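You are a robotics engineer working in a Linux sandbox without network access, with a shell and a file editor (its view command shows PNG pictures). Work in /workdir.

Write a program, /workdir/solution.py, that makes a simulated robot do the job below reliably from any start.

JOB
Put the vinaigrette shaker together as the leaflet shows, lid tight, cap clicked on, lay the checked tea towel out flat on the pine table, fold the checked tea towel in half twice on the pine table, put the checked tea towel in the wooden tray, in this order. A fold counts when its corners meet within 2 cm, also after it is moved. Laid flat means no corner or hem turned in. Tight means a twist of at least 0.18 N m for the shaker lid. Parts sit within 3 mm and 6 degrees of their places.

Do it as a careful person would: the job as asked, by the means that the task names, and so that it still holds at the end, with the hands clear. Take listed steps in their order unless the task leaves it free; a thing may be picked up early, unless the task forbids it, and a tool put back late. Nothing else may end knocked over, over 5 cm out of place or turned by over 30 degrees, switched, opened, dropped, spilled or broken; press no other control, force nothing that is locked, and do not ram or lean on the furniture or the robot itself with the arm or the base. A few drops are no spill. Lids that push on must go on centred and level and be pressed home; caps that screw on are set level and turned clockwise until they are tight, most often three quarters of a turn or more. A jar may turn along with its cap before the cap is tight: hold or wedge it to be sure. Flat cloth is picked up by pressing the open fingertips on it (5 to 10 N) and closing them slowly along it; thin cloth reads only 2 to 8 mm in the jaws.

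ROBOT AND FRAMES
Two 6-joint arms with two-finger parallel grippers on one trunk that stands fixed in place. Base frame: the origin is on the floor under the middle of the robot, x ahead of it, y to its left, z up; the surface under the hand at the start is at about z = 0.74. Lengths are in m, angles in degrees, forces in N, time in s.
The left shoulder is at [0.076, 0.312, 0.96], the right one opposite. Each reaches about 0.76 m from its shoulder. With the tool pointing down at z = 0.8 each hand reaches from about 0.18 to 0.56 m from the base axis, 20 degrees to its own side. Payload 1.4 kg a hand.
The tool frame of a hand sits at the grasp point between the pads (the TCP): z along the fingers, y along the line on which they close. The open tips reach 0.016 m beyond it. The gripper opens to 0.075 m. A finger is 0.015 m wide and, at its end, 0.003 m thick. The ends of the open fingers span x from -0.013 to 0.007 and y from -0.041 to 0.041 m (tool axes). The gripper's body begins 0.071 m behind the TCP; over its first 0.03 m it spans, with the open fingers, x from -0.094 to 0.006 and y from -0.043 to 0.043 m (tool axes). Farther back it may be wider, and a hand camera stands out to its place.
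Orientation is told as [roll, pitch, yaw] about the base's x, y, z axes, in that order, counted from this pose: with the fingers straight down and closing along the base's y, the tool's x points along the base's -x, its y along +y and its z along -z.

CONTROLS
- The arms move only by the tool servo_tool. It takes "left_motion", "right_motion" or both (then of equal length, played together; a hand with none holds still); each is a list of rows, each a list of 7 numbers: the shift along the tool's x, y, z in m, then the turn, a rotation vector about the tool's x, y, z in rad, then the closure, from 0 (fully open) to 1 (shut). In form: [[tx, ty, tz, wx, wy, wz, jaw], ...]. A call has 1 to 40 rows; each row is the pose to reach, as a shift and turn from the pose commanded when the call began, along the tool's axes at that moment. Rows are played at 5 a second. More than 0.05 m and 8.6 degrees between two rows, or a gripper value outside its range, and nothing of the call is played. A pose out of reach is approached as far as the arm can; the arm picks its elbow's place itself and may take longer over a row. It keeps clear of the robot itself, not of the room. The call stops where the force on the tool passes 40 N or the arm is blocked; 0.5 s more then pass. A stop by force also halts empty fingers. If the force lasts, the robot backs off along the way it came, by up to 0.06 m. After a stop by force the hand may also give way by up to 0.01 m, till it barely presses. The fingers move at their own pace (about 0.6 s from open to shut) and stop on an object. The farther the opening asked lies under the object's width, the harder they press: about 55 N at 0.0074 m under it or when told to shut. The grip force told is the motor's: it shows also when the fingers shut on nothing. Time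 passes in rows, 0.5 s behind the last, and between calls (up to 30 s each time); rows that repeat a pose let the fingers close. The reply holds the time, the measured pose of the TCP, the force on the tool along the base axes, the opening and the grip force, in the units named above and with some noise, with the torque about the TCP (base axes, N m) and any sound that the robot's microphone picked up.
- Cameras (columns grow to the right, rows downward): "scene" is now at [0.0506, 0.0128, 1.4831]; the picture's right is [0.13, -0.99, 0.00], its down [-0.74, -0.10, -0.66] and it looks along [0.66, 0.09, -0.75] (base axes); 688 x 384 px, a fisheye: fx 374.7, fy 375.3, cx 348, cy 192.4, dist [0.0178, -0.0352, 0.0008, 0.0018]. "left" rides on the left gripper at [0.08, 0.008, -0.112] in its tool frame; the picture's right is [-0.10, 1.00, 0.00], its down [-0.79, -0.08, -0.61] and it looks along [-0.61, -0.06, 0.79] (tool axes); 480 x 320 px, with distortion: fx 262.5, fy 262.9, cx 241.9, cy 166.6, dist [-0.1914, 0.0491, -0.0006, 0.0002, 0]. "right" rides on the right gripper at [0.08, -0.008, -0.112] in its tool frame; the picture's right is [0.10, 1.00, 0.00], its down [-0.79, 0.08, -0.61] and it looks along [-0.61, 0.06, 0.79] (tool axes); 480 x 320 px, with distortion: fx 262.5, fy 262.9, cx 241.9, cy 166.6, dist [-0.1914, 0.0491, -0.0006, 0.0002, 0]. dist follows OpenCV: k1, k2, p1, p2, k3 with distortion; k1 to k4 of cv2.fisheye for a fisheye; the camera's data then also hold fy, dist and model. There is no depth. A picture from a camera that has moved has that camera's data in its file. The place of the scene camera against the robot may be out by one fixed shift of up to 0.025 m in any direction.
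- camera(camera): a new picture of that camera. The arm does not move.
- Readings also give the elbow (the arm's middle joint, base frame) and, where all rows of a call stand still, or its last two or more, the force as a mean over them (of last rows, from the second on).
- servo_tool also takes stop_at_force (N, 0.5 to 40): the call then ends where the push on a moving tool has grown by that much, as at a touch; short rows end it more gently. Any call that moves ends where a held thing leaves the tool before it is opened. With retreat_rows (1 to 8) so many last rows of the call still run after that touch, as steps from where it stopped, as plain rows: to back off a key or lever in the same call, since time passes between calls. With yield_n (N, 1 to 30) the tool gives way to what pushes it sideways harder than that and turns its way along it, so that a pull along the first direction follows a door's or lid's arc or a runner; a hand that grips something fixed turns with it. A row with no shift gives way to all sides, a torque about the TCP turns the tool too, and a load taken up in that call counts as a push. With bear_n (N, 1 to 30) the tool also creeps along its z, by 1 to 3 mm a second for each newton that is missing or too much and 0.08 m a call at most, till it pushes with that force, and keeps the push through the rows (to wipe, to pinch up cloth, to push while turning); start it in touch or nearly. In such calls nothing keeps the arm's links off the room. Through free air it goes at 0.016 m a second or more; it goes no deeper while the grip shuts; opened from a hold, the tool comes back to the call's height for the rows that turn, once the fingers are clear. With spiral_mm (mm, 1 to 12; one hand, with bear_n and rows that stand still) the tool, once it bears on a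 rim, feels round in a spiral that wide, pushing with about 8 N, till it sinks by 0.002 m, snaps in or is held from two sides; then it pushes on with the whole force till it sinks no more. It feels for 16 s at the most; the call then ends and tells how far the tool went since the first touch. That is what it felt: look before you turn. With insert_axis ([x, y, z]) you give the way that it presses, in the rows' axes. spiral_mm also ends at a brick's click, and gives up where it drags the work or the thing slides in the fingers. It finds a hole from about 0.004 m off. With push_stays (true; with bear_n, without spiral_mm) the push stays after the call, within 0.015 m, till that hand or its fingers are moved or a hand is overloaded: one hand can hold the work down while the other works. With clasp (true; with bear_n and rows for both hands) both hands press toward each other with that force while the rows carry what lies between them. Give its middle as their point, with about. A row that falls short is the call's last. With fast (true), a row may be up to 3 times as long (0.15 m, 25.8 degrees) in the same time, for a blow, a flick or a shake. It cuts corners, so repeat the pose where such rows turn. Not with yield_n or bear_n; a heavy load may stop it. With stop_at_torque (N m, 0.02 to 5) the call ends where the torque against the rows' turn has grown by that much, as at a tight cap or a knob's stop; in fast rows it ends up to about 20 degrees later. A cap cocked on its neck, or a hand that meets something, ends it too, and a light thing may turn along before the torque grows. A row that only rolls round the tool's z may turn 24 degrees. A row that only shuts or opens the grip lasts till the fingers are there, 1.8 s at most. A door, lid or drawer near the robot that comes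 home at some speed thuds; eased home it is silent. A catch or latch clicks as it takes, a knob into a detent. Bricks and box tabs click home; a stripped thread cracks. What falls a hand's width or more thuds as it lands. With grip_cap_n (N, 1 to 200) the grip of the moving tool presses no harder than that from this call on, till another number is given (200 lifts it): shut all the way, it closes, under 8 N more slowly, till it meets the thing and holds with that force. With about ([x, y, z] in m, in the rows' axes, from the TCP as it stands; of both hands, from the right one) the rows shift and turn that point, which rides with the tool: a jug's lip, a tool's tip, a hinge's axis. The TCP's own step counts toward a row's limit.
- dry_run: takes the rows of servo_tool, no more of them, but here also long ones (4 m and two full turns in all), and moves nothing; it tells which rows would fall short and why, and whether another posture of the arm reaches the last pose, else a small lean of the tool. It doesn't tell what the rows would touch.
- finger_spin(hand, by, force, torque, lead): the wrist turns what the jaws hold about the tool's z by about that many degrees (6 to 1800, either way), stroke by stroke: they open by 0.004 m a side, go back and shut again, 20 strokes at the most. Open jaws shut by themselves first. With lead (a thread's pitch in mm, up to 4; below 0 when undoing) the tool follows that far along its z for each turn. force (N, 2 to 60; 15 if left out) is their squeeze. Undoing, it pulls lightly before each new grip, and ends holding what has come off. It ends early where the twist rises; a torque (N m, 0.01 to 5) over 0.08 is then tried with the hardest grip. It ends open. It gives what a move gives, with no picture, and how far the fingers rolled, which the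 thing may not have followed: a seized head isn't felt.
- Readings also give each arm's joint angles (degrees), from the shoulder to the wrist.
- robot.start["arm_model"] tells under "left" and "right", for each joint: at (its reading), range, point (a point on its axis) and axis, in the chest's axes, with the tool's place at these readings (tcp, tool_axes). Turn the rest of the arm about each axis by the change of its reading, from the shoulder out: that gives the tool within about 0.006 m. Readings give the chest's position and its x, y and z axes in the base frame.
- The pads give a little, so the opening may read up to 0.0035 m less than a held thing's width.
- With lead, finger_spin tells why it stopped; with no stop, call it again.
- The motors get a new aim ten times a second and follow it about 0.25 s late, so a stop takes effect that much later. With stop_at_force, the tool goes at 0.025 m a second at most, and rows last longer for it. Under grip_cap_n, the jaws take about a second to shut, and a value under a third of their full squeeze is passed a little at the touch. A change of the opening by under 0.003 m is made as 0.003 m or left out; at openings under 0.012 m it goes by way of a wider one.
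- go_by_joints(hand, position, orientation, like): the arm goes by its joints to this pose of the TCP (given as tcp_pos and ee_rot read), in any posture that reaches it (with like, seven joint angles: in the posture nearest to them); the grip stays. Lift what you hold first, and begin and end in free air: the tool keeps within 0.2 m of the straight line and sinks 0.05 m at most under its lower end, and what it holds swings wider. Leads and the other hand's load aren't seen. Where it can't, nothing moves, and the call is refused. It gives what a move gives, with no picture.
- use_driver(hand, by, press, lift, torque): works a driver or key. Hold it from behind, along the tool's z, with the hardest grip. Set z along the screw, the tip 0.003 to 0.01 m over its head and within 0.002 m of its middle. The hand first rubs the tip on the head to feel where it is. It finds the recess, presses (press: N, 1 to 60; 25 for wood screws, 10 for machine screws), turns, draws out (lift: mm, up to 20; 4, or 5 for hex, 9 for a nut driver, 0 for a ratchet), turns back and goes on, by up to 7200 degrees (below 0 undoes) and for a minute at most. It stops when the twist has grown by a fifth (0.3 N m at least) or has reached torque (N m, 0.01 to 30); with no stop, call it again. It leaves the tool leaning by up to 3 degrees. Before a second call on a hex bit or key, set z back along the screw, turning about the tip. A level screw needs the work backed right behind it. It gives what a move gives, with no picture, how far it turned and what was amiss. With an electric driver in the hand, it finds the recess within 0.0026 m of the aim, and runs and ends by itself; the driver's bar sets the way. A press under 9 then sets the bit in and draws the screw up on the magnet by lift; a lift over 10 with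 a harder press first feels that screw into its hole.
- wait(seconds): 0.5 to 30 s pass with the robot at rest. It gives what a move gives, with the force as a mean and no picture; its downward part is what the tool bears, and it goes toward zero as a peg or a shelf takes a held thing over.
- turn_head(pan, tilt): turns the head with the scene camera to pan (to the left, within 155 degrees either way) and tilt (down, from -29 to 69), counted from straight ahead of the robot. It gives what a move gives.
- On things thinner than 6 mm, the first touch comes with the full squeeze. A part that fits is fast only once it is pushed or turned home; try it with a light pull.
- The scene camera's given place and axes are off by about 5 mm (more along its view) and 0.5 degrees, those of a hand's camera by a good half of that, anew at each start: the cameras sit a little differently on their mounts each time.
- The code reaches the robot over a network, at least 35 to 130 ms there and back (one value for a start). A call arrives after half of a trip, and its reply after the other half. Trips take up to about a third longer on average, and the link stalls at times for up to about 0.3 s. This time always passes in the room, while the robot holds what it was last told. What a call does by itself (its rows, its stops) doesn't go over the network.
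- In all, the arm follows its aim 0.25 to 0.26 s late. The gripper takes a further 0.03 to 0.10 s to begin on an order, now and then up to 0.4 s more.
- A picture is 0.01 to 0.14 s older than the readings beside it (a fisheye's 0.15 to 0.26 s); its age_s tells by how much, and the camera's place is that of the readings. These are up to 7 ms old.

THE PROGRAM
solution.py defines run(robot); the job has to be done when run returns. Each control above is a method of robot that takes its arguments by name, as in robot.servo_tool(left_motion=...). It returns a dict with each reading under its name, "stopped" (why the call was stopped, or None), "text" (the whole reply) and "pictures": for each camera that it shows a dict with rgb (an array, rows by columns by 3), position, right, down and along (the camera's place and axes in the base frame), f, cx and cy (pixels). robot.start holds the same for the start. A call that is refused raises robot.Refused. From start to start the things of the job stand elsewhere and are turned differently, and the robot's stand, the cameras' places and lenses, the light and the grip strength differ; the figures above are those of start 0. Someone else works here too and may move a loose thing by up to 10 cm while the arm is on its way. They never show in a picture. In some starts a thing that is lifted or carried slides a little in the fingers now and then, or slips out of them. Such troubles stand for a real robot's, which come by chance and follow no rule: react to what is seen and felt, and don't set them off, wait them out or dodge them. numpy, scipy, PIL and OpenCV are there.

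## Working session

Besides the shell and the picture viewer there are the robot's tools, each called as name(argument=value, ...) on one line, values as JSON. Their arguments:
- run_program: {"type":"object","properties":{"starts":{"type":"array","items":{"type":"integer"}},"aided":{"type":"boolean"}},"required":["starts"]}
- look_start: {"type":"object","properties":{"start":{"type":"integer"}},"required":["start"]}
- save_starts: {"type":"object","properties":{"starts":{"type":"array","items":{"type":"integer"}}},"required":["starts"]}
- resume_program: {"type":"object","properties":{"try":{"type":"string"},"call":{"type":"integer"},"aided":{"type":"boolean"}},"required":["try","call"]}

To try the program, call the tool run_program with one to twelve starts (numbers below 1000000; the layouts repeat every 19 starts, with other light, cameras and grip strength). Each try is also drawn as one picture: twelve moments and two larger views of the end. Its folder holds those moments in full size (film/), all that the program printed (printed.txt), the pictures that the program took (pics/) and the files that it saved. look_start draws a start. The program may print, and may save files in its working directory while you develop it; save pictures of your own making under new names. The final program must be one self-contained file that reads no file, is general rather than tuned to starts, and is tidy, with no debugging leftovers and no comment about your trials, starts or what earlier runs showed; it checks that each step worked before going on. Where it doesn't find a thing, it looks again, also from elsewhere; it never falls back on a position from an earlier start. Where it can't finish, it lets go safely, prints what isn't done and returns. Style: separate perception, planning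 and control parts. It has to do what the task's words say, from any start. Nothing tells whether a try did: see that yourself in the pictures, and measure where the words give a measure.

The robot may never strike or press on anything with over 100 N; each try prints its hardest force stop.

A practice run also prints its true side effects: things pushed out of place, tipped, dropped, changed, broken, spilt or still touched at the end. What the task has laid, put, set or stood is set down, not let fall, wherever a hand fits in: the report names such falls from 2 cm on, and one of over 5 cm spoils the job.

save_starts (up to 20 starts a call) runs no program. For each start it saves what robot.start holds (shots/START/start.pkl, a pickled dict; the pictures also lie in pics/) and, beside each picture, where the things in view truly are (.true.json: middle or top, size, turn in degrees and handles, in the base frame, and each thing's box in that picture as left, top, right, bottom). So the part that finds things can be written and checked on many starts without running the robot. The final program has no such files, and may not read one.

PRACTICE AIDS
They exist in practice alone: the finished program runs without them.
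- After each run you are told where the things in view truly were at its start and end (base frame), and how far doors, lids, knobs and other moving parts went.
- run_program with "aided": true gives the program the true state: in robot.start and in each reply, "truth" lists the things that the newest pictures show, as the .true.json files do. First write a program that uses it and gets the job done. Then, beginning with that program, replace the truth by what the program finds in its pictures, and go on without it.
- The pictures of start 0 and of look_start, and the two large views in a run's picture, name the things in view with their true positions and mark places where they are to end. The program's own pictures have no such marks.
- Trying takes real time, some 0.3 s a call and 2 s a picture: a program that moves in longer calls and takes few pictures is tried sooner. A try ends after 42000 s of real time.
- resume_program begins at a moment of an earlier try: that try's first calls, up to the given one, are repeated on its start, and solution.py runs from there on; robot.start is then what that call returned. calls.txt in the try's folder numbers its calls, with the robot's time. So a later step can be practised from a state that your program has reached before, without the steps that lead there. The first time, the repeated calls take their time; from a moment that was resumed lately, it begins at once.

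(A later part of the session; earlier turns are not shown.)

View /workdir/view/a.png

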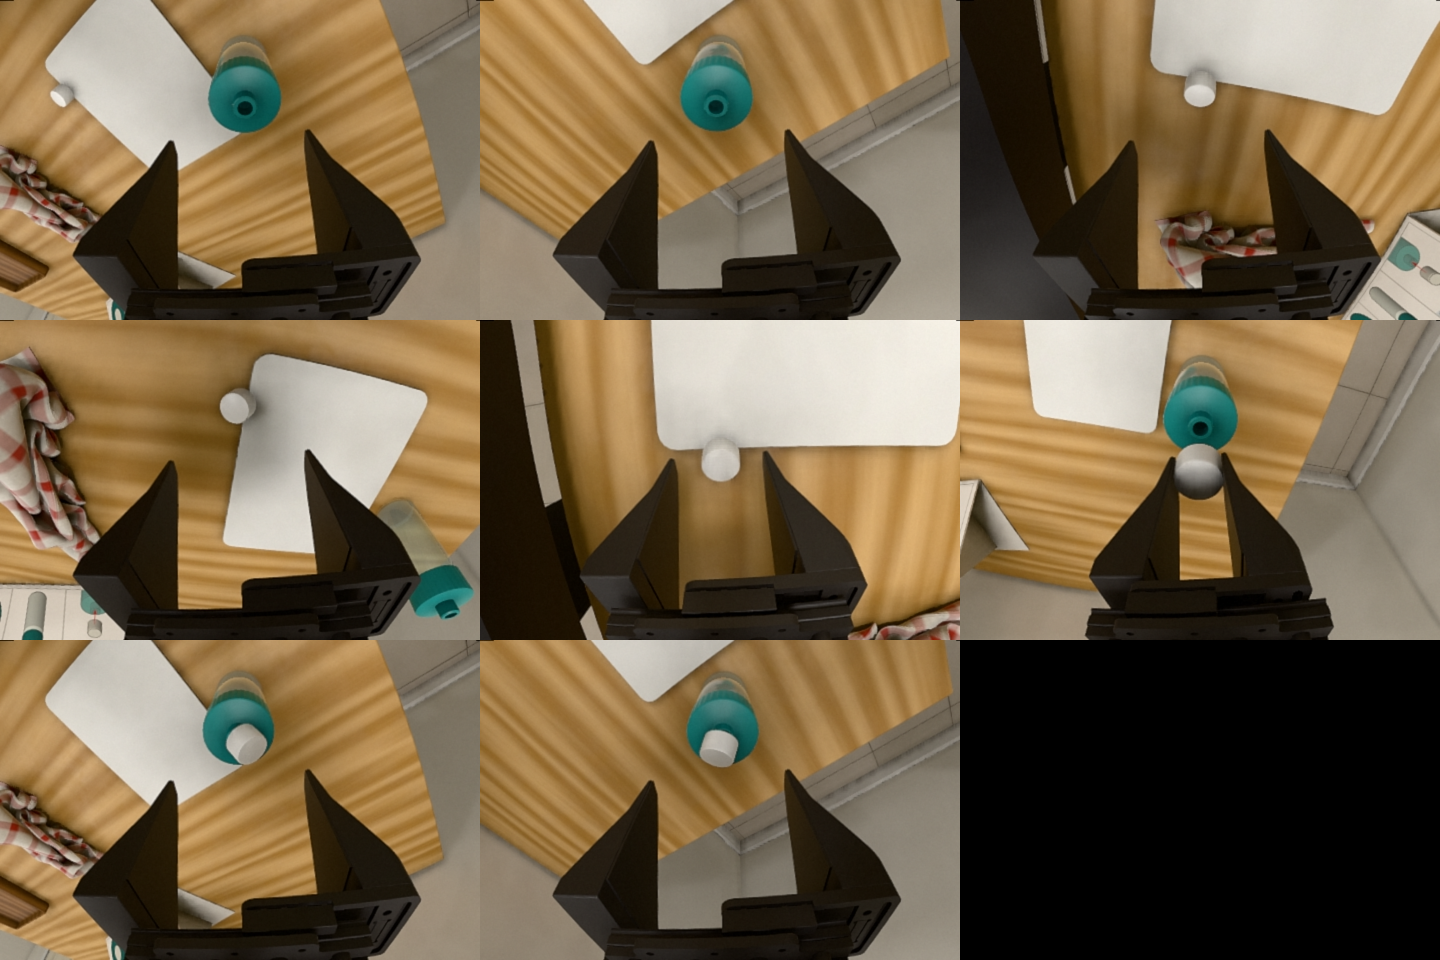

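```bash
cd /workdir/dev; cat > /tmp/e.py <<'E'
import sys; sys.path.insert(0,'/workdir/dev')
from ed import *
cut('24_parts.py','@dataclass(frozen=True)\nclass Kind','def ring_points','''@dataclass(frozen=True)
class Kind:
    """A round part. Rings are (radius, height over its foot). A contour is a cue and the solids,
    each spanned by rings, inside whose joint outline that cue is high. `aloft` are other contours
    for when it is off the table; `doubt` is the share of them that a picture has to bear out."""
    name: str
    rings: tuple
    contours: tuple
    doubt: float = 0.6
    holes: bool = False
    aloft: tuple = ()

    @property
    def radius(self):
        return max(radius for radius, _ in self.rings)

    @property
    def height(self):
        return self.rings[-1][1]


def on_bottle(name, kind, seat):
    """The bottle with a part on it, made out by that part."""
    def raised(rings):
        return tuple((radius, height + seat) for radius, height in rings)

    contours = tuple((cue, raised(rings)) for cue, rings in kind.contours)
    return Kind(name, BOTTLE.rings[:2] + raised(kind.rings), contours, 0.5, kind.holes)


BOTTLE = Kind("bottle", ((0.028, 0.0), (0.028, 0.092), (0.0245, 0.1), (0.0245, 0.12)),
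              (("glass", ((0.027, 0.0), (0.027, 0.094)), ((0.024, 0.1), (0.024, 0.119))), ("line", ((0.025, 0.119),))), 0.3)
LID = Kind("lid", ((0.0295, 0.0), (0.0295, 0.023), (0.0095, 0.029), (0.0095, 0.038)),
           (("teal", ((0.0277, 0.001), (0.0285, 0.0235), (0.009, 0.038))), ("hole", ((0.0053, 0.0365),))))
STRAINER = Kind("strainer", ((0.019, 0.0), (0.0245, 0.008), (0.0245, 0.014)), (("light", ((0.0243, 0.014),)),), holes=True)
CAP = Kind("cap", ((0.0135, 0.0), (0.0135, 0.017)), (("light", ((0.013, 0.017),)),),
           aloft=(("plain", ((0.013, 0.0), (0.013, 0.017))),))
STRAINER_SEAT, LID_SEAT, CAP_SEAT = 0.112, 0.103, 0.129
OPEN_SHAKER = on_bottle("bottle with the strainer", STRAINER, STRAINER_SEAT)
SHAKER = on_bottle("shaker", LID, LID_SEAT)
HOLE_CIRCLE, HOLE_RADIUS = 0.0105, 0.0025


''')
sub('24_parts.py','''    if kind is not STRAINER:
        return kind.contours
''','''    if not kind.holes:
        return kind.aloft if kind.aloft and pose.p[2] > TABLE + 0.03 else kind.contours
''')
sub('24_parts.py','''"glass": np.clip(glass, -0.3, 1.3), "line": line * 3}''','''"glass": np.clip(glass, -0.3, 1.3), "line": line * 3, "plain": self.white * (1 - teal)}''')
sub('24_parts.py','''def strainer_scores(shots):
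    """Its top is a white disc whose middle the holes make darker."""''','''def pierced_disc(shots, level):
    """The strainer's top is a white disc whose middle the holes make darker."""''')
sub('24_parts.py','''    yield blurred(agreed(shots, "light", TABLE + 0.019, score, 8), 1), TABLE + 0.013, UP
''','''    return blurred(agreed(shots, "light", level, score, 8), 1)


def strainer_scores(shots):
    yield pierced_disc(shots, TABLE + 0.019), TABLE + 0.013, UP


def open_shaker_scores(shots):
    yield pierced_disc(shots, TABLE + 0.003 + OPEN_SHAKER.height), TABLE + 0.003 + OPEN_SHAKER.height / 2, UP
''')
sub('24_parts.py','SCORES = {SHAKER: shaker_scores, LID: lid_scores, STRAINER: strainer_scores, BOTTLE: bottle_scores, CAP: cap_scores}','''SCORES = {SHAKER: shaker_scores, LID: lid_scores, OPEN_SHAKER: open_shaker_scores, STRAINER: strainer_scores,
          BOTTLE: bottle_scores, CAP: cap_scores}''')
sub('52_shaker.py','self.room(BOTTLE, STRAINER, SHAKER) if target','self.room(target.kind) if target')
sub('52_shaker.py','''    SEATS = {STRAINER: 0.112, LID: 0.109, CAP: LID_SEAT + 0.026}
    TIGHT = 0.28
    lid_on = False
''','''    TIGHT = 0.28
''')
cut('52_shaker.py','    def base(self):','    def bring(','''    def base(self, kind):
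        """The bottle with what is on it so far, freshly measured."""
        base = self.locate(kind)
        if base.tilt > 5:
            raise Trouble(f"the {kind.name} does not stand")
        return base

    def join(self, base, part, whole):
        """Takes note that a part has become one with its base."""
        del self.parts[base.kind], self.parts[part.kind]
        self.parts[whole] = standing(whole, at_height(part.pose.p, base.pose.p[2]))

''')
sub('52_shaker.py','''            if aside < 0.004 and above < 0.0018 and part.tilt < 5:
                return
''','''            if aside < 0.004 and above < 0.0018 and part.tilt < 5:
                return part
''')
cut('52_shaker.py','    def insert_strainer(self):','    def run_down','''    def insert_strainer(self):
        bottle = self.base(BOTTLE)
        seat = standing(STRAINER, bottle.at(STRAINER_SEAT))
        self.lower(self.bring(seat, bottle), 5, above=0.017)
        self.let_go(STRAINER)
        self.join(bottle, self.press_home(seat, (14, 20, 25), 0.026), OPEN_SHAKER)

''')
cut('52_shaker.py','    def start_lid(self):','    def take_by_lid','''    def start_lid(self):
        bottle = self.base(OPEN_SHAKER)
        seat = standing(LID, bottle.at(LID_SEAT + 1.5 * THREAD_PITCH))
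        if self.lower(self.bring(seat, bottle, -STROKE), 6, above=0.024) > 0.005:
            raise Trouble("the lid has caught on the rim")
        self.run_down()
        lid, _, above = self.inspect(seat)
        if above > 0.003 or lid.tilt > 6:
            raise Trouble("the lid sits cocked")
        self.join(bottle, lid, SHAKER)

''')
sub('52_shaker.py','point = self.base().at','point = self.base(SHAKER).at')
sub('52_shaker.py','''        shaker = self.base()
        seat = self.seat(CAP, shaker)''','''        shaker = self.base(SHAKER)
        seat = standing(CAP, shaker.at(CAP_SEAT))''')
sub('/workdir/dev/dbg.py',"TNAMES = {'shaker': 'shaker lid',","TNAMES = {'shaker': 'shaker lid', 'bottle with the strainer': 'strainer insert',")
sub('/workdir/dev/dbg.py',"list(TNAMES)[1:]","list(TNAMES)[2:]")
sub('/workdir/dev/dbg.py',"part.at(0.122) if part.kind is SHAKER else","part.at(0.122) if part.kind is SHAKER else part.at(0.119) if part.kind is OPEN_SHAKER else")
sub('/workdir/dev/dbg.py',"CAP, SHAKER)}","CAP, SHAKER, OPEN_SHAKER)}")
E
python3 /tmp/e.py
cat > v2.py <<'E'
from env import *
L=load_log('025_start38'); layout,parts,_=unplain(pickle.loads(L['states']['s3'][1]))[2]
ims=[]
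for c in (317,329,331):
    v=[v for v in L['views'] if v.call==c][0]; shot=Cues(v,layout); sol_dev.TRUTH.update(v.truth)
    t=vec(v.truth['spout cap']['centre'])
    if c==317:
        print('true in hand',v.hand.to_local(t)*1000)
        p,s=fit_held(part_at(CAP,v.hand.to_base(vec(0,0,0.009))),shot); print(s,v.hand.to_local(p.middle)*1000,verdict(p))
    else:
        shots=[Cues(w,layout) for w in L['views'] if w.call in (329,331)]
        p,s=fit_part(standing(CAP,vec(0.395,0.38,0.869)),shots,vec(6,6,5,10,10)); print(s,verdict(p))
    u=v.project(p.middle).astype(int); 
    for im in (v.rgb,np.dstack([np.clip(shot.images['plain']*255,0,255).astype(np.uint8)]*3)):
        im=cv2.resize(im[u[1]-50:u[1]+50,u[0]-50:u[0]+50],None,fx=4,fy=4,interpolation=cv2.INTER_CUBIC)
        for q in v.project(p.pose.to_base(ring_points(CAP.aloft[0][1]))): cv2.circle(im,tuple(((q-u+50.5)*4).astype(int)),1,(255,0,0),-1)
        ims.append(im)
show(ims[0::2]+ims[1::2],3)
E
python3 v2.py
```

```text
true in hand [ 0.585 -1.83   6.739]
0.8648601769069353 [-1.727 -0.521 13.787] err [ 1.9  1.9 -7.1] t1/1
0.5904787926980423 err [-1.4  1.2 -0.5] t7/35
0.5904787926980423 err [-1.4  1.2 -0.5] t7/35
```

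View /workdir/view/a.png

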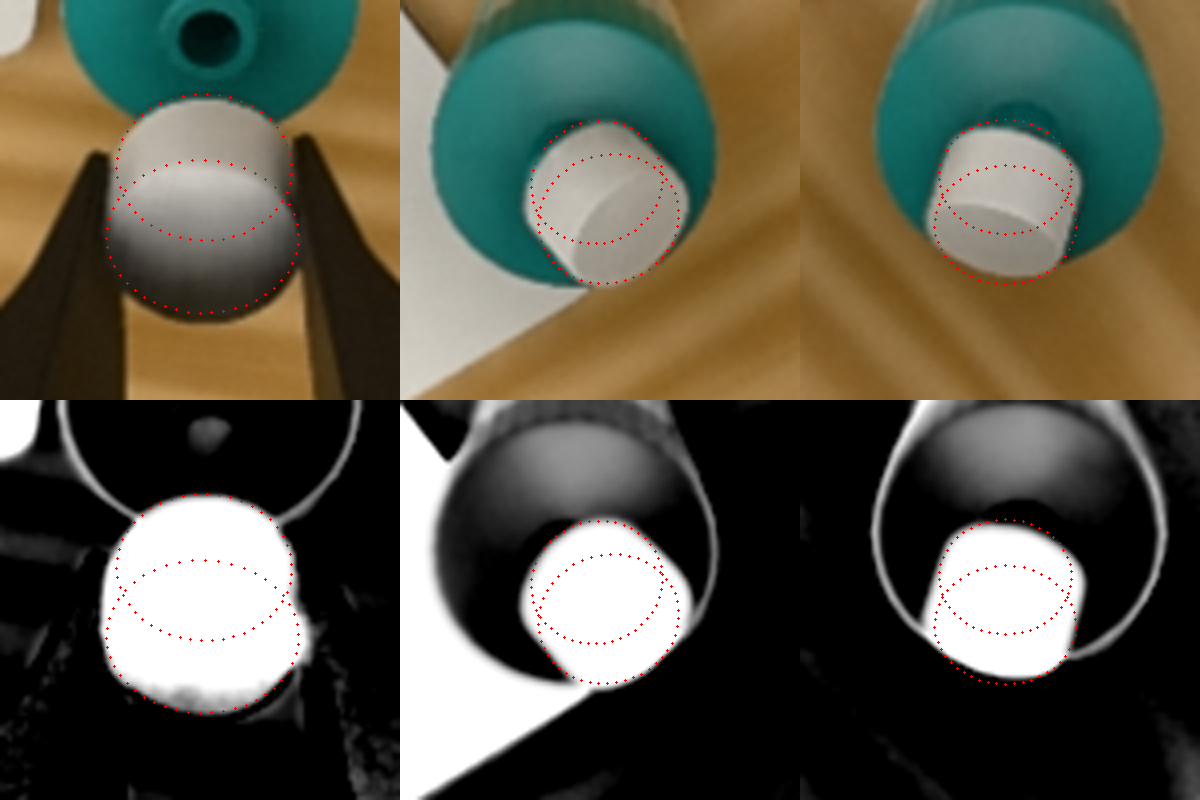

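```bash
cd /workdir/dev; python3 - <<'E'
from ed import *
sub('24_parts.py','''        self.blind["glass"] = robot''','''        self.blind["plain"] = np.zeros_like(robot)
        self.blind["glass"] = robot''')
E
python3 v2.py
cat > x11.py <<'E'
def body(robot):
    rig,(layout,parts,_)=restore(robot,BLOB); job=object.__new__(ShakerJob); job.rig,job.arm,job.layout,job.parts,job.held=rig,rig.left,layout,parts,None
    L=rig.left
    shaker=job.base(SHAKER); seat=standing(CAP,shaker.at(CAP_SEAT)); pose=job.bring(seat,shaker)
    def rel():
        job.shot(); return (vec(TRUTH['spout cap']['centre'])-TRUTH['shaker lid']['centre'])*1000, TRUTH['spout cap']['tilt'], TRUTH['shaker lid']['tilt']
    rig.straight({L:pose.raised(0.02)},pace=0.012); rig.settle({L:pose.raised(0.02)},within=0.0006)
    r=rel()[0]; trace('rel',r); fix=-at_height(r,0)/1000+at_height(L.pose.p-pose.p,0); pose=pose.shifted(fix)
    checkpoint('over',rig,(layout,job.parts,job.held,pose))
    for d in ((0,0),(0.0015,0),(0,0.003),(-0.0025,0),(0,-0.004),(0,0)):
        P=pose.shifted(vec(d,0)); rig.straight({L:P.raised(0.018)},pace=0.012); rig.settle({L:P.raised(0.018)},within=0.0006); trace(d,'above',rel())
        for h in (0.012,0.008,0.004,0):
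            rig.straight({L:P.raised(h)},pace=0.004,free=False); trace(h,(L.pose.p-P.p)*1000,L.force,rel())
            if L.force[2]>7: break
    for f in (6,10,14,18,22,26,30):
        rig.follow({L:[P]},push=-UP*f,least=3); trace(f,(L.pose.p-P.p)*1000,L.force,rel())
    job.let_go(CAP); trace(rel()); job.inspect(seat)
E
python3 build.py x11.py 025_start38 s3
```

```text
true in hand [ 0.585 -1.83   6.739]
0.7704235508904449 [-0.886 -0.531 12.445] err [ 1.1  1.6 -5.7] t2/1
0.5904787926980423 err [-1.4  1.2 -0.5] t7/35
0.5904787926980423 err [-1.4  1.2 -0.5] t7/35
resume 025_start38 call 299
```

resume_program(try="025_start38", call=299, aided=true)

```text
start 38: the program ran to its end; ended at 787 s after 118 calls; force stops 0; side effects: none; picture: runs/026_start38/film.png
truly, at the start (base frame, m): vinaigrette shaker middle [0.379, 0.209, 0.807], turned 16.0 degrees; strainer insert middle [0.478, 0.251, 0.754], turned 120.0 degrees; shaker lid middle [0.338, 0.304, 0.766], turned -9.0 degrees; spout cap middle [0.278, 0.161, 0.753], turned -159.0 degrees; checked tea towel middle [0.366, -0.056, 0.764], its own corners [[0.399, -0.111, 0.741], [0.241, -0.029, 0.741], [0.31, -0.112, 0.751], [0.552, -0.01, 0.741]], 16% lying open; pine table top [0.535, -0.1, 0.74], turned -90.0 degrees; linen tray top [0.347, -0.467, 0.745], turned -91.0 degrees; prep board middle [0.356, 0.25, 0.743], turned -92.0 degrees
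truly, at the end (base frame, m): vinaigrette shaker middle [0.395, 0.378, 0.8], turned 68.0 degrees; shaker lid middle [0.395, 0.378, 0.862], turned -47.0 degrees; spout cap middle [0.395, 0.378, 0.878], turned -50.0 degrees; checked tea towel middle [0.366, -0.056, 0.764], its own corners [[0.399, -0.111, 0.741], [0.241, -0.029, 0.741], [0.31, -0.112, 0.751], [0.552, -0.01, 0.741]], 16% lying open; pine table top [0.535, -0.1, 0.74], turned -90.0 degrees; linen tray top [0.347, -0.467, 0.745], turned -91.0 degrees; prep board middle [0.355, 0.25, 0.743], turned -92.0 degrees; wooden tray middle [0.347, -0.467, 0.755], turned -91.0 degrees
real 244 calls 417
```

```bash
cd /workdir/dev; ./tr.sh 026_start38 | cut -c1-160
```

```text
[304] located shaker 0.9167 [0.395 0.38 0.811] 0.0002284 err [-0.7 2.3 0.1] t0/0
[308] located cap 0.982 [0.276 0.162 0.753] 23.12 err [-1.7 1.8 0.1] t23/23
[310] last look 0.893 [-1.507 0.59 0.408]
  s: 1.9
[313] gripped 0.0257 [-2.277 2.795 -1.584]
[317] held 0.7998 [-3.853 -0.923 13.923] 0.3005 err [1.4 1.5 -7.9] t0/2
[317] target 0.8941 [-0.067 0.151 0.] err [-0.8 2.5 0.] t0/0
  s: 2.7 1.0 1.0 1.1 0.5
[323] rel [-2. 0. 45.]
[323] checkpoint over
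  s: 3.8 0.9 0.7
[327] (0, 0) above (([1., -1., 42.]), 2, 0)
[329] 0.012 [-0.271 0.1 13.171] [0.28 -0.37 1.14] (([0., -1., 37.]), 2, 0)
[331] 0.008 [-0.548 0.369 9.442] [0.15 -0.4 1.27] (([0., 0., 33.]), 2, 0)
[333] 0.004 [-0.215 0.356 4.673] [0.3 -0.19 1.3] (([0., 0., 28.]), 2, 0)
[335] 0 [-0.293 0.431 0.367] [0.56 -0.38 1.58] (([0., 0., 24.]), 2, 0)
  s: 3.2 0.6
[338] (0.0015, 0) above (([1., 0., 43.]), 2, 0)
[340] 0.012 [-0.249 1.064 12.975] [0.26 -0.06 1.12] (([1., 0., 37.]), 2, 0)
[342] 0.008 [-0.427 1.043 8.767] [0.06 0. 1.41] (([1., 1., 33.]), 2, 0)
[344] 0.004 [-0.891 1.023 4.302] [0.12 0.27 1.57] (([1., 1., 28.]), 2, 0)
[346] 0 [-0.541 1.111 1.01] [0.1 -0.15 1.77] (([1., 1., 25.]), 2, 0)
  s: 1.6 0.4
[349] (0, 0.003) above (([0., 2., 42.]), 2, 0)
[351] 0.012 [-0.241 -0.406 13.081] [0.1 -0.32 1.22] (([0., 2., 37.]), 2, 0)
[353] 0.008 [0.192 -0.129 8.69] [0.51 -0.31 1.44] (([0., 2., 33.]), 2, 0)
[355] 0.004 [0.627 0.149 4.399] [-0.02 -0.1 1.49] (([1., 3., 28.]), 2, 0)
[357] 0 [0.882 0.236 0.349] [0.31 -0.13 1.13] (([0., 1., 23.]), 2, 1)
  s: 1.2 0.6
[360] (-0.0025, 0) above (([-2., -1., 42.]), 2, 0)
[362] 0.012 [0.589 0.342 11.837] [0.13 -0.55 1.32] (([-2., 0., 36.]), 2, 0)
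[364] 0.008 [0.03 0.226 8.351] [0.61 0.05 1.31] (([-2., 0., 32.]), 2, 0)
[366] 0.004 [0.259 0.404 4.341] [0.54 -0.41 1.55] (([-2., 0., 28.]), 2, 0)
[368] 0 [1.196 0.977 1.582] [0.29 -0.47 2.12] (([-1., 0., 26.]), 2, 0)
  s: 1.2 0.8 0.5
[372] (0, -0.004) above (([0., -4., 41.]), 2, 0)
[374] 0.012 [-0.109 0.977 12.347] [0.42 -0.53 1.59] (([0., -4., 36.]), 2, 0)
[376] 0.008 [0.229 0.966 9.033] [0.06 -0.35 1.] (([0., -3., 33.]), 2, 0)
[378] 0.004 [-0.434 1.138 4.57] [0.66 -0.04 1.23] (([0., -3., 28.]), 2, 0)
[380] 0 [-0.053 1.437 3.853] [0.6 -0.34 4.32] (([0., -3., 28.]), 2, 0)
  s: 1.5 1.7 0.9 1.1 0.5
[386] (0, 0) above (([0., -1., 42.]), 2, 0)
[388] 0.012 [0.521 0.473 12.062] [0.23 -0.35 1.12] (([1., 0., 36.]), 2, 0)
[390] 0.008 [-0.147 0.354 8.556] [0.43 -0.18 0.95] (([0., 0., 33.]), 2, 0)
[392] 0.004 [-0.304 0.339 5.067] [-0.03 -0.81 1.29] (([0., 0., 29.]), 2, 0)
[394] 0 [-0.673 0.425 0.885] [0.73 -0.47 1.57] (([-1., 0., 25.]), 2, 0)
[396] 6 [-1.924 0.797 -6.821] [1. 0.22 6.14] (([0., 0., 16.]), 1, 0)
[398] 10 [-1.543 0.989 -7.641] [1.79 0.09 8.98] (([0., 0., 17.]), 1, 0)
[399] > heard: snap
[400] 14 [-1.749 1.082 -9.195] [0.89 -0.84 12.16] (([0., 0., 16.]), 1, 0)
[402] 18 [-1.851 1.174 -9.872] [0.95 -0.35 16.15] (([0., 0., 16.]), 1, 0)
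[404] 22 [-1.959 1.364 -10.47] [1.67 -0.21 19.66] (([0., 0., 16.]), 1, 0)
[406] 26 [-1.762 1.472 -11.246] [1.68 -0.59 24.27] (([0., 0., 16.]), 1, 0)
[408] 30 [-3.57 0.779 -12.868] [1.82 -0.3 27.2] (([0., 0., 16.]), 1, 0)
[412] (([0., 0., 16.]), 0, 0)
[417] inspected cap 0.8579 [-1.942 -0.778 3.775] 5.179 err [-1.7 1.5 3.4] t5/0
```

```bash
cd /workdir/dev; python3 - <<'E'
from ed import *
sub('24_parts.py','''self.blind["plain"] = np.zeros_like(robot)''','''self.blind["plain"] = grown(grown(colours.dark & (self.white < 0.5) & (teal < 0.2), -3), 7)''')
sub('24_parts.py','((0.013, 0.0), (0.013, 0.017))','((0.0136, 0.0), (0.0136, 0.017))')
sub('24_parts.py','0.112, 0.103, 0.129','0.112, 0.103, 0.1295')
E
cat > v3.py <<'E'
from env import *
import sys
L0=load_log('025_start38'); layout,parts,_=unplain(pickle.loads(L0['states']['s3'][1]))[2]
L=load_log('026_start38')
for r in (0.013,0.0133,0.0136):
  K=replace(CAP,aloft=(("plain", ((r, 0.0), (r, 0.017))),))
  for v in [v for v in L0['views'] if v.call==317]+[v for v in L['views'] if v.call in (317,323,335,394)]:
    shot=Cues(v,layout); sol_dev.TRUTH.update(v.truth); t=vec(v.truth['spout cap']['centre'])
    g=Part(K,v.hand.then(Pose(vec(0,0,0.018),np.diag([-1.,1,-1]))))
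    p,s=fit_part(g,[shot],vec(2,0.7,3,1,2),(8,5,3,2))
    print(r,v.call,v.hand.to_local(t)*1000,round(s,2),v.hand.to_local(p.middle)*1000,verdict(p))
  shots=[Cues(w,layout) for w in L['views'] if w.call>412]; sol_dev.TRUTH.update(shots[0].view.truth)
  p,s=fit_part(standing(K,vec(0.395,0.38,0.8695)),shots,vec(6,6,5,10,10)); print(s,verdict(p))
E
python3 v3.py
```

```text
0.013 317 [ 0.585 -1.83   6.739] 0.91 [-1.158 -0.408 13.005] err [ 1.3  1.8 -6.3] t0/1
0.013 317 [-2.103 -2.033  6.006] 0.73 [-2.537 -0.516 11.545] err [ 0.   1.6 -5.5] t0/2
0.013 323 [-2.431 -3.087  5.644] 0.82 [-2.567 -0.227 12.132] err [-0.6  2.8 -6.5] t0/2
0.013 335 [-2.686 -3.34   6.107] 0.88 [-2.968 -0.363 12.677] err [-0.5  3.  -6.5] t1/2
0.013 394 [-2.31  -3.458  5.499] 0.71 [-1.661 -0.274  9.986] err [-1.4  2.9 -4.5] t0/2
0.8589185892165885 err [-1.7  1.5  3.4] t5/0
0.0133 317 [ 0.585 -1.83   6.739] 0.92 [-2.351 -0.508 14.716] err [ 2.5  2.  -8. ] t0/1
0.0133 317 [-2.103 -2.033  6.006] 0.61 [-1.925 -0.291  9.661] err [-0.6  1.6 -3.7] t0/2
0.0133 323 [-2.431 -3.087  5.644] 0.77 [-3.427 -0.336 13.414] err [ 0.3  3.  -7.7] t1/2
0.0133 335 [-2.686 -3.34   6.107] 0.85 [-3.89  -0.452 13.996] err [ 0.4  3.2 -7.9] t1/2
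0.0133 394 [-2.31  -3.458  5.499] 0.6 [-1.588 -0.2    9.122] err [-1.5  3.  -3.6] t0/2
0.9228080554011394 err [-1.5  1.6  2.7] t1/0
0.0136 317 [ 0.585 -1.83   6.739] 0.88 [-3.291 -0.615 16.028] err [ 3.4  2.2 -9.3] t0/1
0.0136 317 [-2.103 -2.033  6.006] 0.56 [-2.056 -0.245  9.276] err [-0.5  1.7 -3.3] t0/2
0.0136 323 [-2.431 -3.087  5.644] 0.53 [-2.582 -0.183 10.707] err [-0.6  2.9 -5. ] t0/2
0.0136 335 [-2.686 -3.34   6.107] 0.54 [-2.954  0.074 13.446] err [-0.6  3.4 -7.3] t1/2
0.0136 394 [-2.31  -3.458  5.499] 0.6 [-1.816 -0.171  8.93 ] err [-1.3  3.1 -3.4] t0/2
0.9499887647773895 err [-0.9  1.7  0.8] t2/0
```

```bash
cd /workdir/dev; python3 - <<'E'
from ed import *
sub('24_parts.py','''    spread = vec(spread, [1.5 if len(shots) > 1 else 1e-3] * 2 * len(shots))
''','''    spread = vec(spread, bloom, [1.5 if len(shots) > 1 else 1e-3] * 2 * len(shots))
''')
sub('24_parts.py','reaches=(9, 6, 4, 3, 2), rests_on=None):','reaches=(9, 6, 4, 3, 2), rests_on=None, bloom=1e-3):')
sub('24_parts.py','''    several pictures may also slide by a pixel or two, for what the calibration has left.
''','''    several pictures may also slide by a pixel or two, for what the calibration has left, and
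    the part may look larger or smaller by about `bloom` pixels.
''')
sub('24_parts.py','''pose, slides = posed(x), x[5:].reshape(-1, 2)
        return np.concatenate(''','''pose, slides = posed(x), x[6:].reshape(-1, 2)
        return x[5] + np.concatenate(''')
sub('24_parts.py','''                               for k, points, found, normals in edges])''','''                                      for k, points, found, normals in edges])''')
sub('24_parts.py','pixels = pixels + x[5:].reshape(-1, 2)[k]','pixels = pixels + x[6:].reshape(-1, 2)[k]')
cut('24_parts.py','def fit_held','SHELF =','''def fit_held(part, shot):
    """Fits a part in the fingers, where it can slide along the pads and pivot between them."""
    spread, bloom = (vec(1, 0.7, 2.5, 1, 2), 2.0) if part.kind is CAP else (vec(4, 0.7, 4, 1.5, 6), 0.2)
    guesses = [Part(part.kind, part.pose.shifted(shot.view.hand.R[:, 2] * slid)) for slid in (0, 0.006)]
    fits = [fit_part(guess, [shot], spread, (8, 5, 3, 2), bloom=bloom) for guess in guesses]
    return fits[int(fits[1][1] > fits[0][1] + 0.1)]


''')
cut('52_shaker.py','    def lower(self','    def let_go','''    def lower(self, pose, force, above=0.012):
        """Goes down through a pose till the tool bears on something. Returns its height over the pose."""
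        rig, arm = self.rig, self.arm
        rig.straight({arm: pose.raised(above)}, pace=0.012)
        rig.settle({arm: pose.raised(above)})
        for height in np.arange(above - 0.004, -0.02, -0.004):
            rig.straight({arm: pose.raised(height)}, pace=0.004, free=False)
            if arm.force[2] > force:
                break
        trace("lowered", (arm.pose.p - pose.p) * 1000, arm.force)  #DBG
        return arm.pose.p[2] - pose.p[2]

    def push(self, force):
        """Presses straight down from where the tool bears."""
        arm = self.arm
        here = arm.target.raised(arm.pose.p[2] - arm.target.p[2]) if not arm.load.any() else arm.target
        self.rig.follow({arm: [here]}, push=-UP * force, least=4)
        trace("pushed", (arm.pose.p - here.p) * 1000, arm.force)  #DBG

    def slip_on(self, pose, above):
        """Lowers the held part over a neck; where it catches on the rim, tries a little aside."""
        for ahead, aside in ((0, 0), (1, 0), (-1, 0), (0, 1), (0, -1)):
            shift = at_height(pose.R @ vec(ahead, aside, 0), 0) * 0.0025
            if self.lower(pose.shifted(shift), 5, above) < 0.006:
                return
        raise Trouble(f"the {self.held.kind.name} catches on the rim")

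''')
sub('52_shaker.py','''        self.lower(pose, force)
        self.rig.relax(arm)''','''        self.lower(pose, 4)
        self.push(force)
        self.rig.relax(arm)''')
sub('52_shaker.py','''        rig.follow({arm: [arm.target]}, push=-UP * 18, least=4)
        z0''','''        self.push(18)
        z0''')
sub('52_shaker.py','''        if self.lower(self.bring(seat, bottle, -STROKE), 6, above=0.024) > 0.005:
            raise Trouble("the lid has caught on the rim")
''','''        self.slip_on(self.bring(seat, bottle, -STROKE), 0.024)
''')
cut('52_shaker.py','        pose = self.bring(seat, shaker)',None,'''        self.slip_on(self.bring(seat, shaker), 0.02)
        self.rig.sounds.clear()
        for force in (12, 18, 24, 30):
            clicked = self.clicked()
            self.push(force)
            if clicked:
                break
        self.let_go(CAP)
        cap, aside, above = self.inspect(seat)
        if aside < 0.004 and not self.clicked():
            self.press(cap, 33, 0.0)
            cap, aside, above = self.inspect(seat)
        if aside > 0.004 or above > 0.003 and not self.clicked():
            raise Trouble("the cap does not go home")
        self.join(shaker, cap, SHAKER)

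    def clicked(self):
        return any("snap" in sound or "click" in sound for sound in self.rig.sounds)
''')
sub('40_control.py','''        self.reply = robot.start

    def other''','''        self.sounds = []

    def other''')
sub('40_control.py','''        self.reply = getattr(self.robot, name)(**arguments)
        for arm in self.arms:
            arm.read(self.reply)
        return self.reply
''','''        reply = getattr(self.robot, name)(**arguments)
        for arm in self.arms:
            arm.read(reply)
        self.sounds += [line for line in reply["text"].splitlines() if line.startswith("heard")]
        return reply
''')
sub('/workdir/dev/dbg.py','rig.reply = robot.start','rig.sounds = []')
sub('/workdir/dev/v3.py','p,s=fit_part(g,[shot],vec(2,0.7,3,1,2),(8,5,3,2))','p,s=fit_part(g,[shot],vec(1,0.7,2.5,1,2),(8,5,3,2),bloom=2)')
sub('/workdir/dev/v3.py','(0.013,0.0133,0.0136)','(0.0136,)')
sub('/workdir/dev/x10.py',',job.lid_on','')
E
grep -n "rig.reply\|\.reply" src/*.py; python3 v3.py; python3 build.py x10.py
```

```text
0.0136 317 [ 0.585 -1.83   6.739] 0.94 [ 0.213 -0.274 10.904] err [-0.1  1.6 -4.2] t0/1
0.0136 317 [-2.103 -2.033  6.006] 0.88 [-0.287 -0.323  8.84 ] err [-2.2  1.2 -2.8] t0/2
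0.0136 323 [-2.431 -3.087  5.644] 0.88 [-0.323 -0.086  8.992] err [-2.8  2.4 -3.3] t0/2
0.0136 335 [-2.686 -3.34   6.107] 0.92 [-0.343 -0.177  8.858] err [-3.1  2.5 -2.7] t0/2
0.0136 394 [-2.31  -3.458  5.499] 0.89 [-0.332 -0.264  8.778] err [-2.7  2.6 -3.3] t0/2
0.9499888231142951 err [-0.9  1.7  0.8] t2/0
```

```bash
cd /workdir/dev; sed -i 's/(vec(1, 0.7, 2.5, 1, 2), 2.0)/(vec(1.3, 0.7, 2.5, 1, 2), 1.5)/' src/24_parts.py; python3 build.py x10.py
```

```text
(no output)
```

run_program(starts=[40,43,44,45,48,54], aided=true)

```text
start 40: the program ran to its end; ended at 565 s after 286 calls; force stops 0; side effects: none; picture: runs/027_start40/film.png
truly, at the start (base frame, m): vinaigrette shaker middle [0.562, 0.237, 0.768], turned 83.0 degrees; strainer insert middle [0.364, 0.342, 0.754], turned 13.0 degrees; shaker lid middle [0.264, 0.346, 0.766], turned -23.0 degrees; spout cap middle [0.333, 0.216, 0.755], turned -74.0 degrees; checked tea towel middle [0.435, -0.066, 0.766], its own corners [[0.465, -0.124, 0.741], [0.314, -0.036, 0.741], [0.35, -0.122, 0.741], [0.614, -0.011, 0.741]], 16% lying open; pine table top [0.535, -0.05, 0.74], turned -90.0 degrees; linen tray top [0.325, -0.364, 0.745], turned -98.0 degrees; prep board middle [0.36, 0.299, 0.743], turned -93.0 degrees; wooden tray middle [0.325, -0.364, 0.755], turned -98.0 degrees
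truly, at the end (base frame, m): vinaigrette shaker middle [0.378, 0.433, 0.8], turned 114.0 degrees; shaker lid middle [0.378, 0.433, 0.862], turned -64.0 degrees; spout cap middle [0.378, 0.433, 0.878], turned -39.0 degrees; checked tea towel middle [0.435, -0.066, 0.766], its own corners [[0.465, -0.124, 0.741], [0.314, -0.036, 0.741], [0.35, -0.122, 0.741], [0.614, -0.011, 0.741]], 16% lying open; pine table top [0.535, -0.05, 0.74], turned -90.0 degrees; linen tray top [0.325, -0.364, 0.745], turned -98.0 degrees; wooden tray middle [0.325, -0.364, 0.755], turned -98.0 degrees; prep board middle [0.36, 0.299, 0.743], turned -93.0 degrees
[286] bottle[0.378, 0.433, 0.8]t0y114 strainer[0.377, 0.432, 0.859]t0y47 lid[0.378, 0.433, 0.862]t0y-64 cap[0.378, 0.433, 0.878]t0y-39
real 944 calls 286

start 43: the program ran to its end; ended at 676 s after 328 calls; force stops 0; side effects: none; picture: runs/027_start43/film.png
truly, at the start (base frame, m): vinaigrette shaker middle [0.568, 0.199, 0.767], turned 81.0 degrees; strainer insert middle [0.406, 0.342, 0.754], turned -126.0 degrees; shaker lid middle [0.308, 0.396, 0.764], turned -136.0 degrees; spout cap middle [0.326, 0.236, 0.755], turned -21.0 degrees; checked tea towel middle [0.372, -0.029, 0.764], its own corners [[0.402, -0.085, 0.741], [0.246, 0.004, 0.741], [0.295, -0.093, 0.743], [0.57, -0.007, 0.741]], 16% lying open; pine table top [0.535, -0.05, 0.74], turned -90.0 degrees; linen tray top [0.336, -0.437, 0.745], turned -99.0 degrees; prep board middle [0.36, 0.296, 0.743], turned -94.0 degrees
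truly, at the end (base frame, m): vinaigrette shaker middle [0.389, 0.438, 0.8], turned 56.0 degrees; shaker lid middle [0.389, 0.438, 0.862], turned 159.0 degrees; spout cap middle [0.389, 0.438, 0.878], turned 15.0 degrees; checked tea towel middle [0.372, -0.029, 0.764], its own corners [[0.402, -0.085, 0.741], [0.246, 0.004, 0.741], [0.295, -0.093, 0.743], [0.57, -0.007, 0.741]], 16% lying open; pine table top [0.535, -0.05, 0.74], turned -90.0 degrees; linen tray top [0.336, -0.437, 0.745], turned -99.0 degrees; wooden tray middle [0.336, -0.437, 0.755], turned -99.0 degrees; prep board middle [0.358, 0.298, 0.743], turned -93.0 degrees
[45] TROUBLE stand the bottle up stopped in row 5 (left hand): the held thing left the tool; the commanded pose is now the measured one
[158] TROUBLE put the lid on stopped in row 6 (left hand): the held thing left the tool; the commanded pose is now the measured one
[328] bottle[0.389, 0.438, 0.8]t0y56 strainer[0.389, 0.438, 0.859]t0y-84 lid[0.389, 0.438, 0.862]t0y159 cap[0.389, 0.438, 0.878]t0y15
real 987 calls 328

start 44: the program ran to its end; ended at 514 s after 225 calls; force stops 0; side effects: none; picture: runs/027_start44/film.png
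truly, at the start (base frame, m): vinaigrette shaker middle [0.508, 0.12, 0.767], turned 39.0 degrees; strainer insert middle [0.455, 0.32, 0.754], turned -33.0 degrees; shaker lid middle [0.29, 0.324, 0.766], turned -97.0 degrees; spout cap middle [0.221, 0.067, 0.748], turned 73.0 degrees; checked tea towel middle [0.349, -0.117, 0.767], its own corners [[0.371, -0.176, 0.741], [0.233, -0.066, 0.741], [0.272, -0.164, 0.75], [0.537, -0.09, 0.741]], 16% lying open; pine table top [0.535, -0.1, 0.74], turned -90.0 degrees; linen tray top [0.353, -0.488, 0.745], turned -108.0 degrees; prep board middle [0.346, 0.282, 0.743], turned -97.0 degrees
truly, at the end (base frame, m): vinaigrette shaker middle [0.377, 0.131, 0.8], turned 100.0 degrees; strainer insert middle [0.454, 0.485, 0.747], turned 33.0 degrees; shaker lid middle [0.29, 0.324, 0.766], turned -97.0 degrees; spout cap middle [0.221, 0.067, 0.748], turned 73.0 degrees; checked tea towel middle [0.349, -0.117, 0.767], its own corners [[0.371, -0.176, 0.741], [0.233, -0.066, 0.741], [0.272, -0.164, 0.75], [0.537, -0.09, 0.741]], 16% lying open; pine table top [0.535, -0.1, 0.74], turned -90.0 degrees; linen tray top [0.353, -0.488, 0.745], turned -108.0 degrees; wooden tray middle [0.353, -0.488, 0.755], turned -108.0 degrees; prep board middle [0.346, 0.282, 0.743], turned -97.0 degrees
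[117] TROUBLE put the strainer in stopped in row 6 (left hand): the held thing left the tool; the commanded pose is now the measured one
[169] TROUBLE put the strainer in the strainer cannot be made out
[222] TROUBLE put the strainer in the strainer cannot be made out
real 580 calls 225

start 45: the program ran to its end; ended at 555 s after 282 calls; force stops 0; side effects: none; picture: runs/027_start45/film.png
truly, at the start (base frame, m): vinaigrette shaker middle [0.412, 0.199, 0.807], turned 68.0 degrees; strainer insert middle [0.397, 0.331, 0.754], turned -109.0 degrees; shaker lid middle [0.308, 0.271, 0.766], turned 86.0 degrees; spout cap middle [0.28, 0.192, 0.753], turned -58.0 degrees; checked tea towel middle [0.34, -0.112, 0.767], its own corners [[0.363, -0.171, 0.741], [0.219, -0.064, 0.741], [0.258, -0.162, 0.745], [0.501, -0.062, 0.741]], 16% lying open; pine table top [0.535, -0.1, 0.74], turned -90.0 degrees; linen tray top [0.331, -0.417, 0.745], turned -102.0 degrees; prep board middle [0.312, 0.282, 0.743], turned -100.0 degrees; wooden tray middle [0.331, -0.417, 0.755], turned -102.0 degrees
truly, at the end (base frame, m): vinaigrette shaker middle [0.39, 0.412, 0.8], turned 120.0 degrees; shaker lid middle [0.39, 0.412, 0.862], turned 64.0 degrees; spout cap middle [0.39, 0.412, 0.878], turned 45.0 degrees; checked tea towel middle [0.34, -0.112, 0.767], its own corners [[0.363, -0.171, 0.741], [0.219, -0.064, 0.741], [0.258, -0.162, 0.745], [0.501, -0.062, 0.741]], 16% lying open; pine table top [0.535, -0.1, 0.74], turned -90.0 degrees; linen tray top [0.331, -0.417, 0.745], turned -102.0 degrees; wooden tray middle [0.331, -0.417, 0.755], turned -102.0 degrees; prep board middle [0.312, 0.282, 0.743], turned -100.0 degrees
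[66] TROUBLE put the strainer in the strainer is no longer where it was
[282] bottle[0.39, 0.412, 0.8]t0y120 strainer[0.39, 0.411, 0.859]t0y-68 lid[0.39, 0.412, 0.862]t0y64 cap[0.39, 0.412, 0.878]t0y45
real 889 calls 282

start 48: the program ran to its end; ended at 521 s after 262 calls; force stops 0; side effects: none; picture: runs/027_start48/film.png
truly, at the start (base frame, m): vinaigrette shaker middle [0.458, 0.108, 0.8], turned -180.0 degrees; strainer insert middle [0.391, 0.342, 0.752], turned 60.0 degrees; shaker lid middle [0.251, 0.28, 0.766], turned 120.0 degrees; spout cap middle [0.321, 0.061, 0.748], turned -24.0 degrees; checked tea towel middle [0.406, -0.083, 0.765], its own corners [[0.442, -0.136, 0.741], [0.28, -0.06, 0.742], [0.319, -0.151, 0.741], [0.585, -0.033, 0.741]], 16% lying open; pine table top [0.535, -0.1, 0.74], turned -90.0 degrees; linen tray top [0.348, -0.493, 0.745], turned -86.0 degrees; prep board middle [0.355, 0.25, 0.743], turned -90.0 degrees; wooden tray middle [0.348, -0.493, 0.755], turned -86.0 degrees
truly, at the end (base frame, m): vinaigrette shaker middle [0.398, 0.382, 0.8], turned -60.0 degrees; shaker lid middle [0.398, 0.382, 0.862], turned 84.0 degrees; spout cap middle [0.398, 0.382, 0.878], turned 36.0 degrees; checked tea towel middle [0.406, -0.083, 0.765], its own corners [[0.442, -0.136, 0.741], [0.28, -0.06, 0.742], [0.319, -0.151, 0.741], [0.585, -0.033, 0.741]], 16% lying open; linen tray top [0.348, -0.493, 0.745], turned -86.0 degrees; wooden tray middle [0.348, -0.493, 0.755], turned -86.0 degrees; prep board middle [0.355, 0.25, 0.743], turned -90.0 degrees
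[262] bottle[0.398, 0.382, 0.8]t0y-60 strainer[0.398, 0.382, 0.859]t0y-38 lid[0.398, 0.382, 0.862]t0y84 cap[0.398, 0.382, 0.878]t0y36
real 849 calls 262

start 54: the program ran to its end; ended at 520 s after 267 calls; force stops 0; side effects: none; picture: runs/027_start54/film.png
truly, at the start (base frame, m): vinaigrette shaker middle [0.387, -0.028, 0.8], turned 142.0 degrees; strainer insert middle [0.367, 0.234, 0.754], turned -14.0 degrees; shaker lid middle [0.485, 0.213, 0.764], turned -16.0 degrees; spout cap middle [0.331, 0.096, 0.755], turned 177.0 degrees; checked tea towel middle [0.419, -0.219, 0.763], its own corners [[0.443, -0.276, 0.741], [0.299, -0.169, 0.741], [0.334, -0.27, 0.749], [0.609, -0.188, 0.742]], 17% lying open; pine table top [0.535, -0.2, 0.74], turned -90.0 degrees; linen tray top [0.335, -0.552, 0.745], turned -80.0 degrees; prep board middle [0.353, 0.152, 0.743], turned -91.0 degrees; wooden tray middle [0.335, -0.552, 0.755], turned -80.0 degrees
truly, at the end (base frame, m): vinaigrette shaker middle [0.406, 0.279, 0.8], turned 100.0 degrees; shaker lid middle [0.406, 0.279, 0.862], turned -90.0 degrees; spout cap middle [0.406, 0.279, 0.878], turned -157.0 degrees; checked tea towel middle [0.419, -0.219, 0.763], its own corners [[0.443, -0.276, 0.741], [0.299, -0.169, 0.741], [0.334, -0.27, 0.749], [0.609, -0.188, 0.742]], 17% lying open; pine table top [0.535, -0.2, 0.74], turned -90.0 degrees; linen tray top [0.335, -0.552, 0.745], turned -80.0 degrees; wooden tray middle [0.335, -0.552, 0.755], turned -80.0 degrees
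[267] bottle[0.406, 0.279, 0.8]t0y100 strainer[0.406, 0.279, 0.859]t0y20 lid[0.406, 0.279, 0.862]t0y-90 cap[0.406, 0.279, 0.878]t0y-157
real 818 calls 267
```

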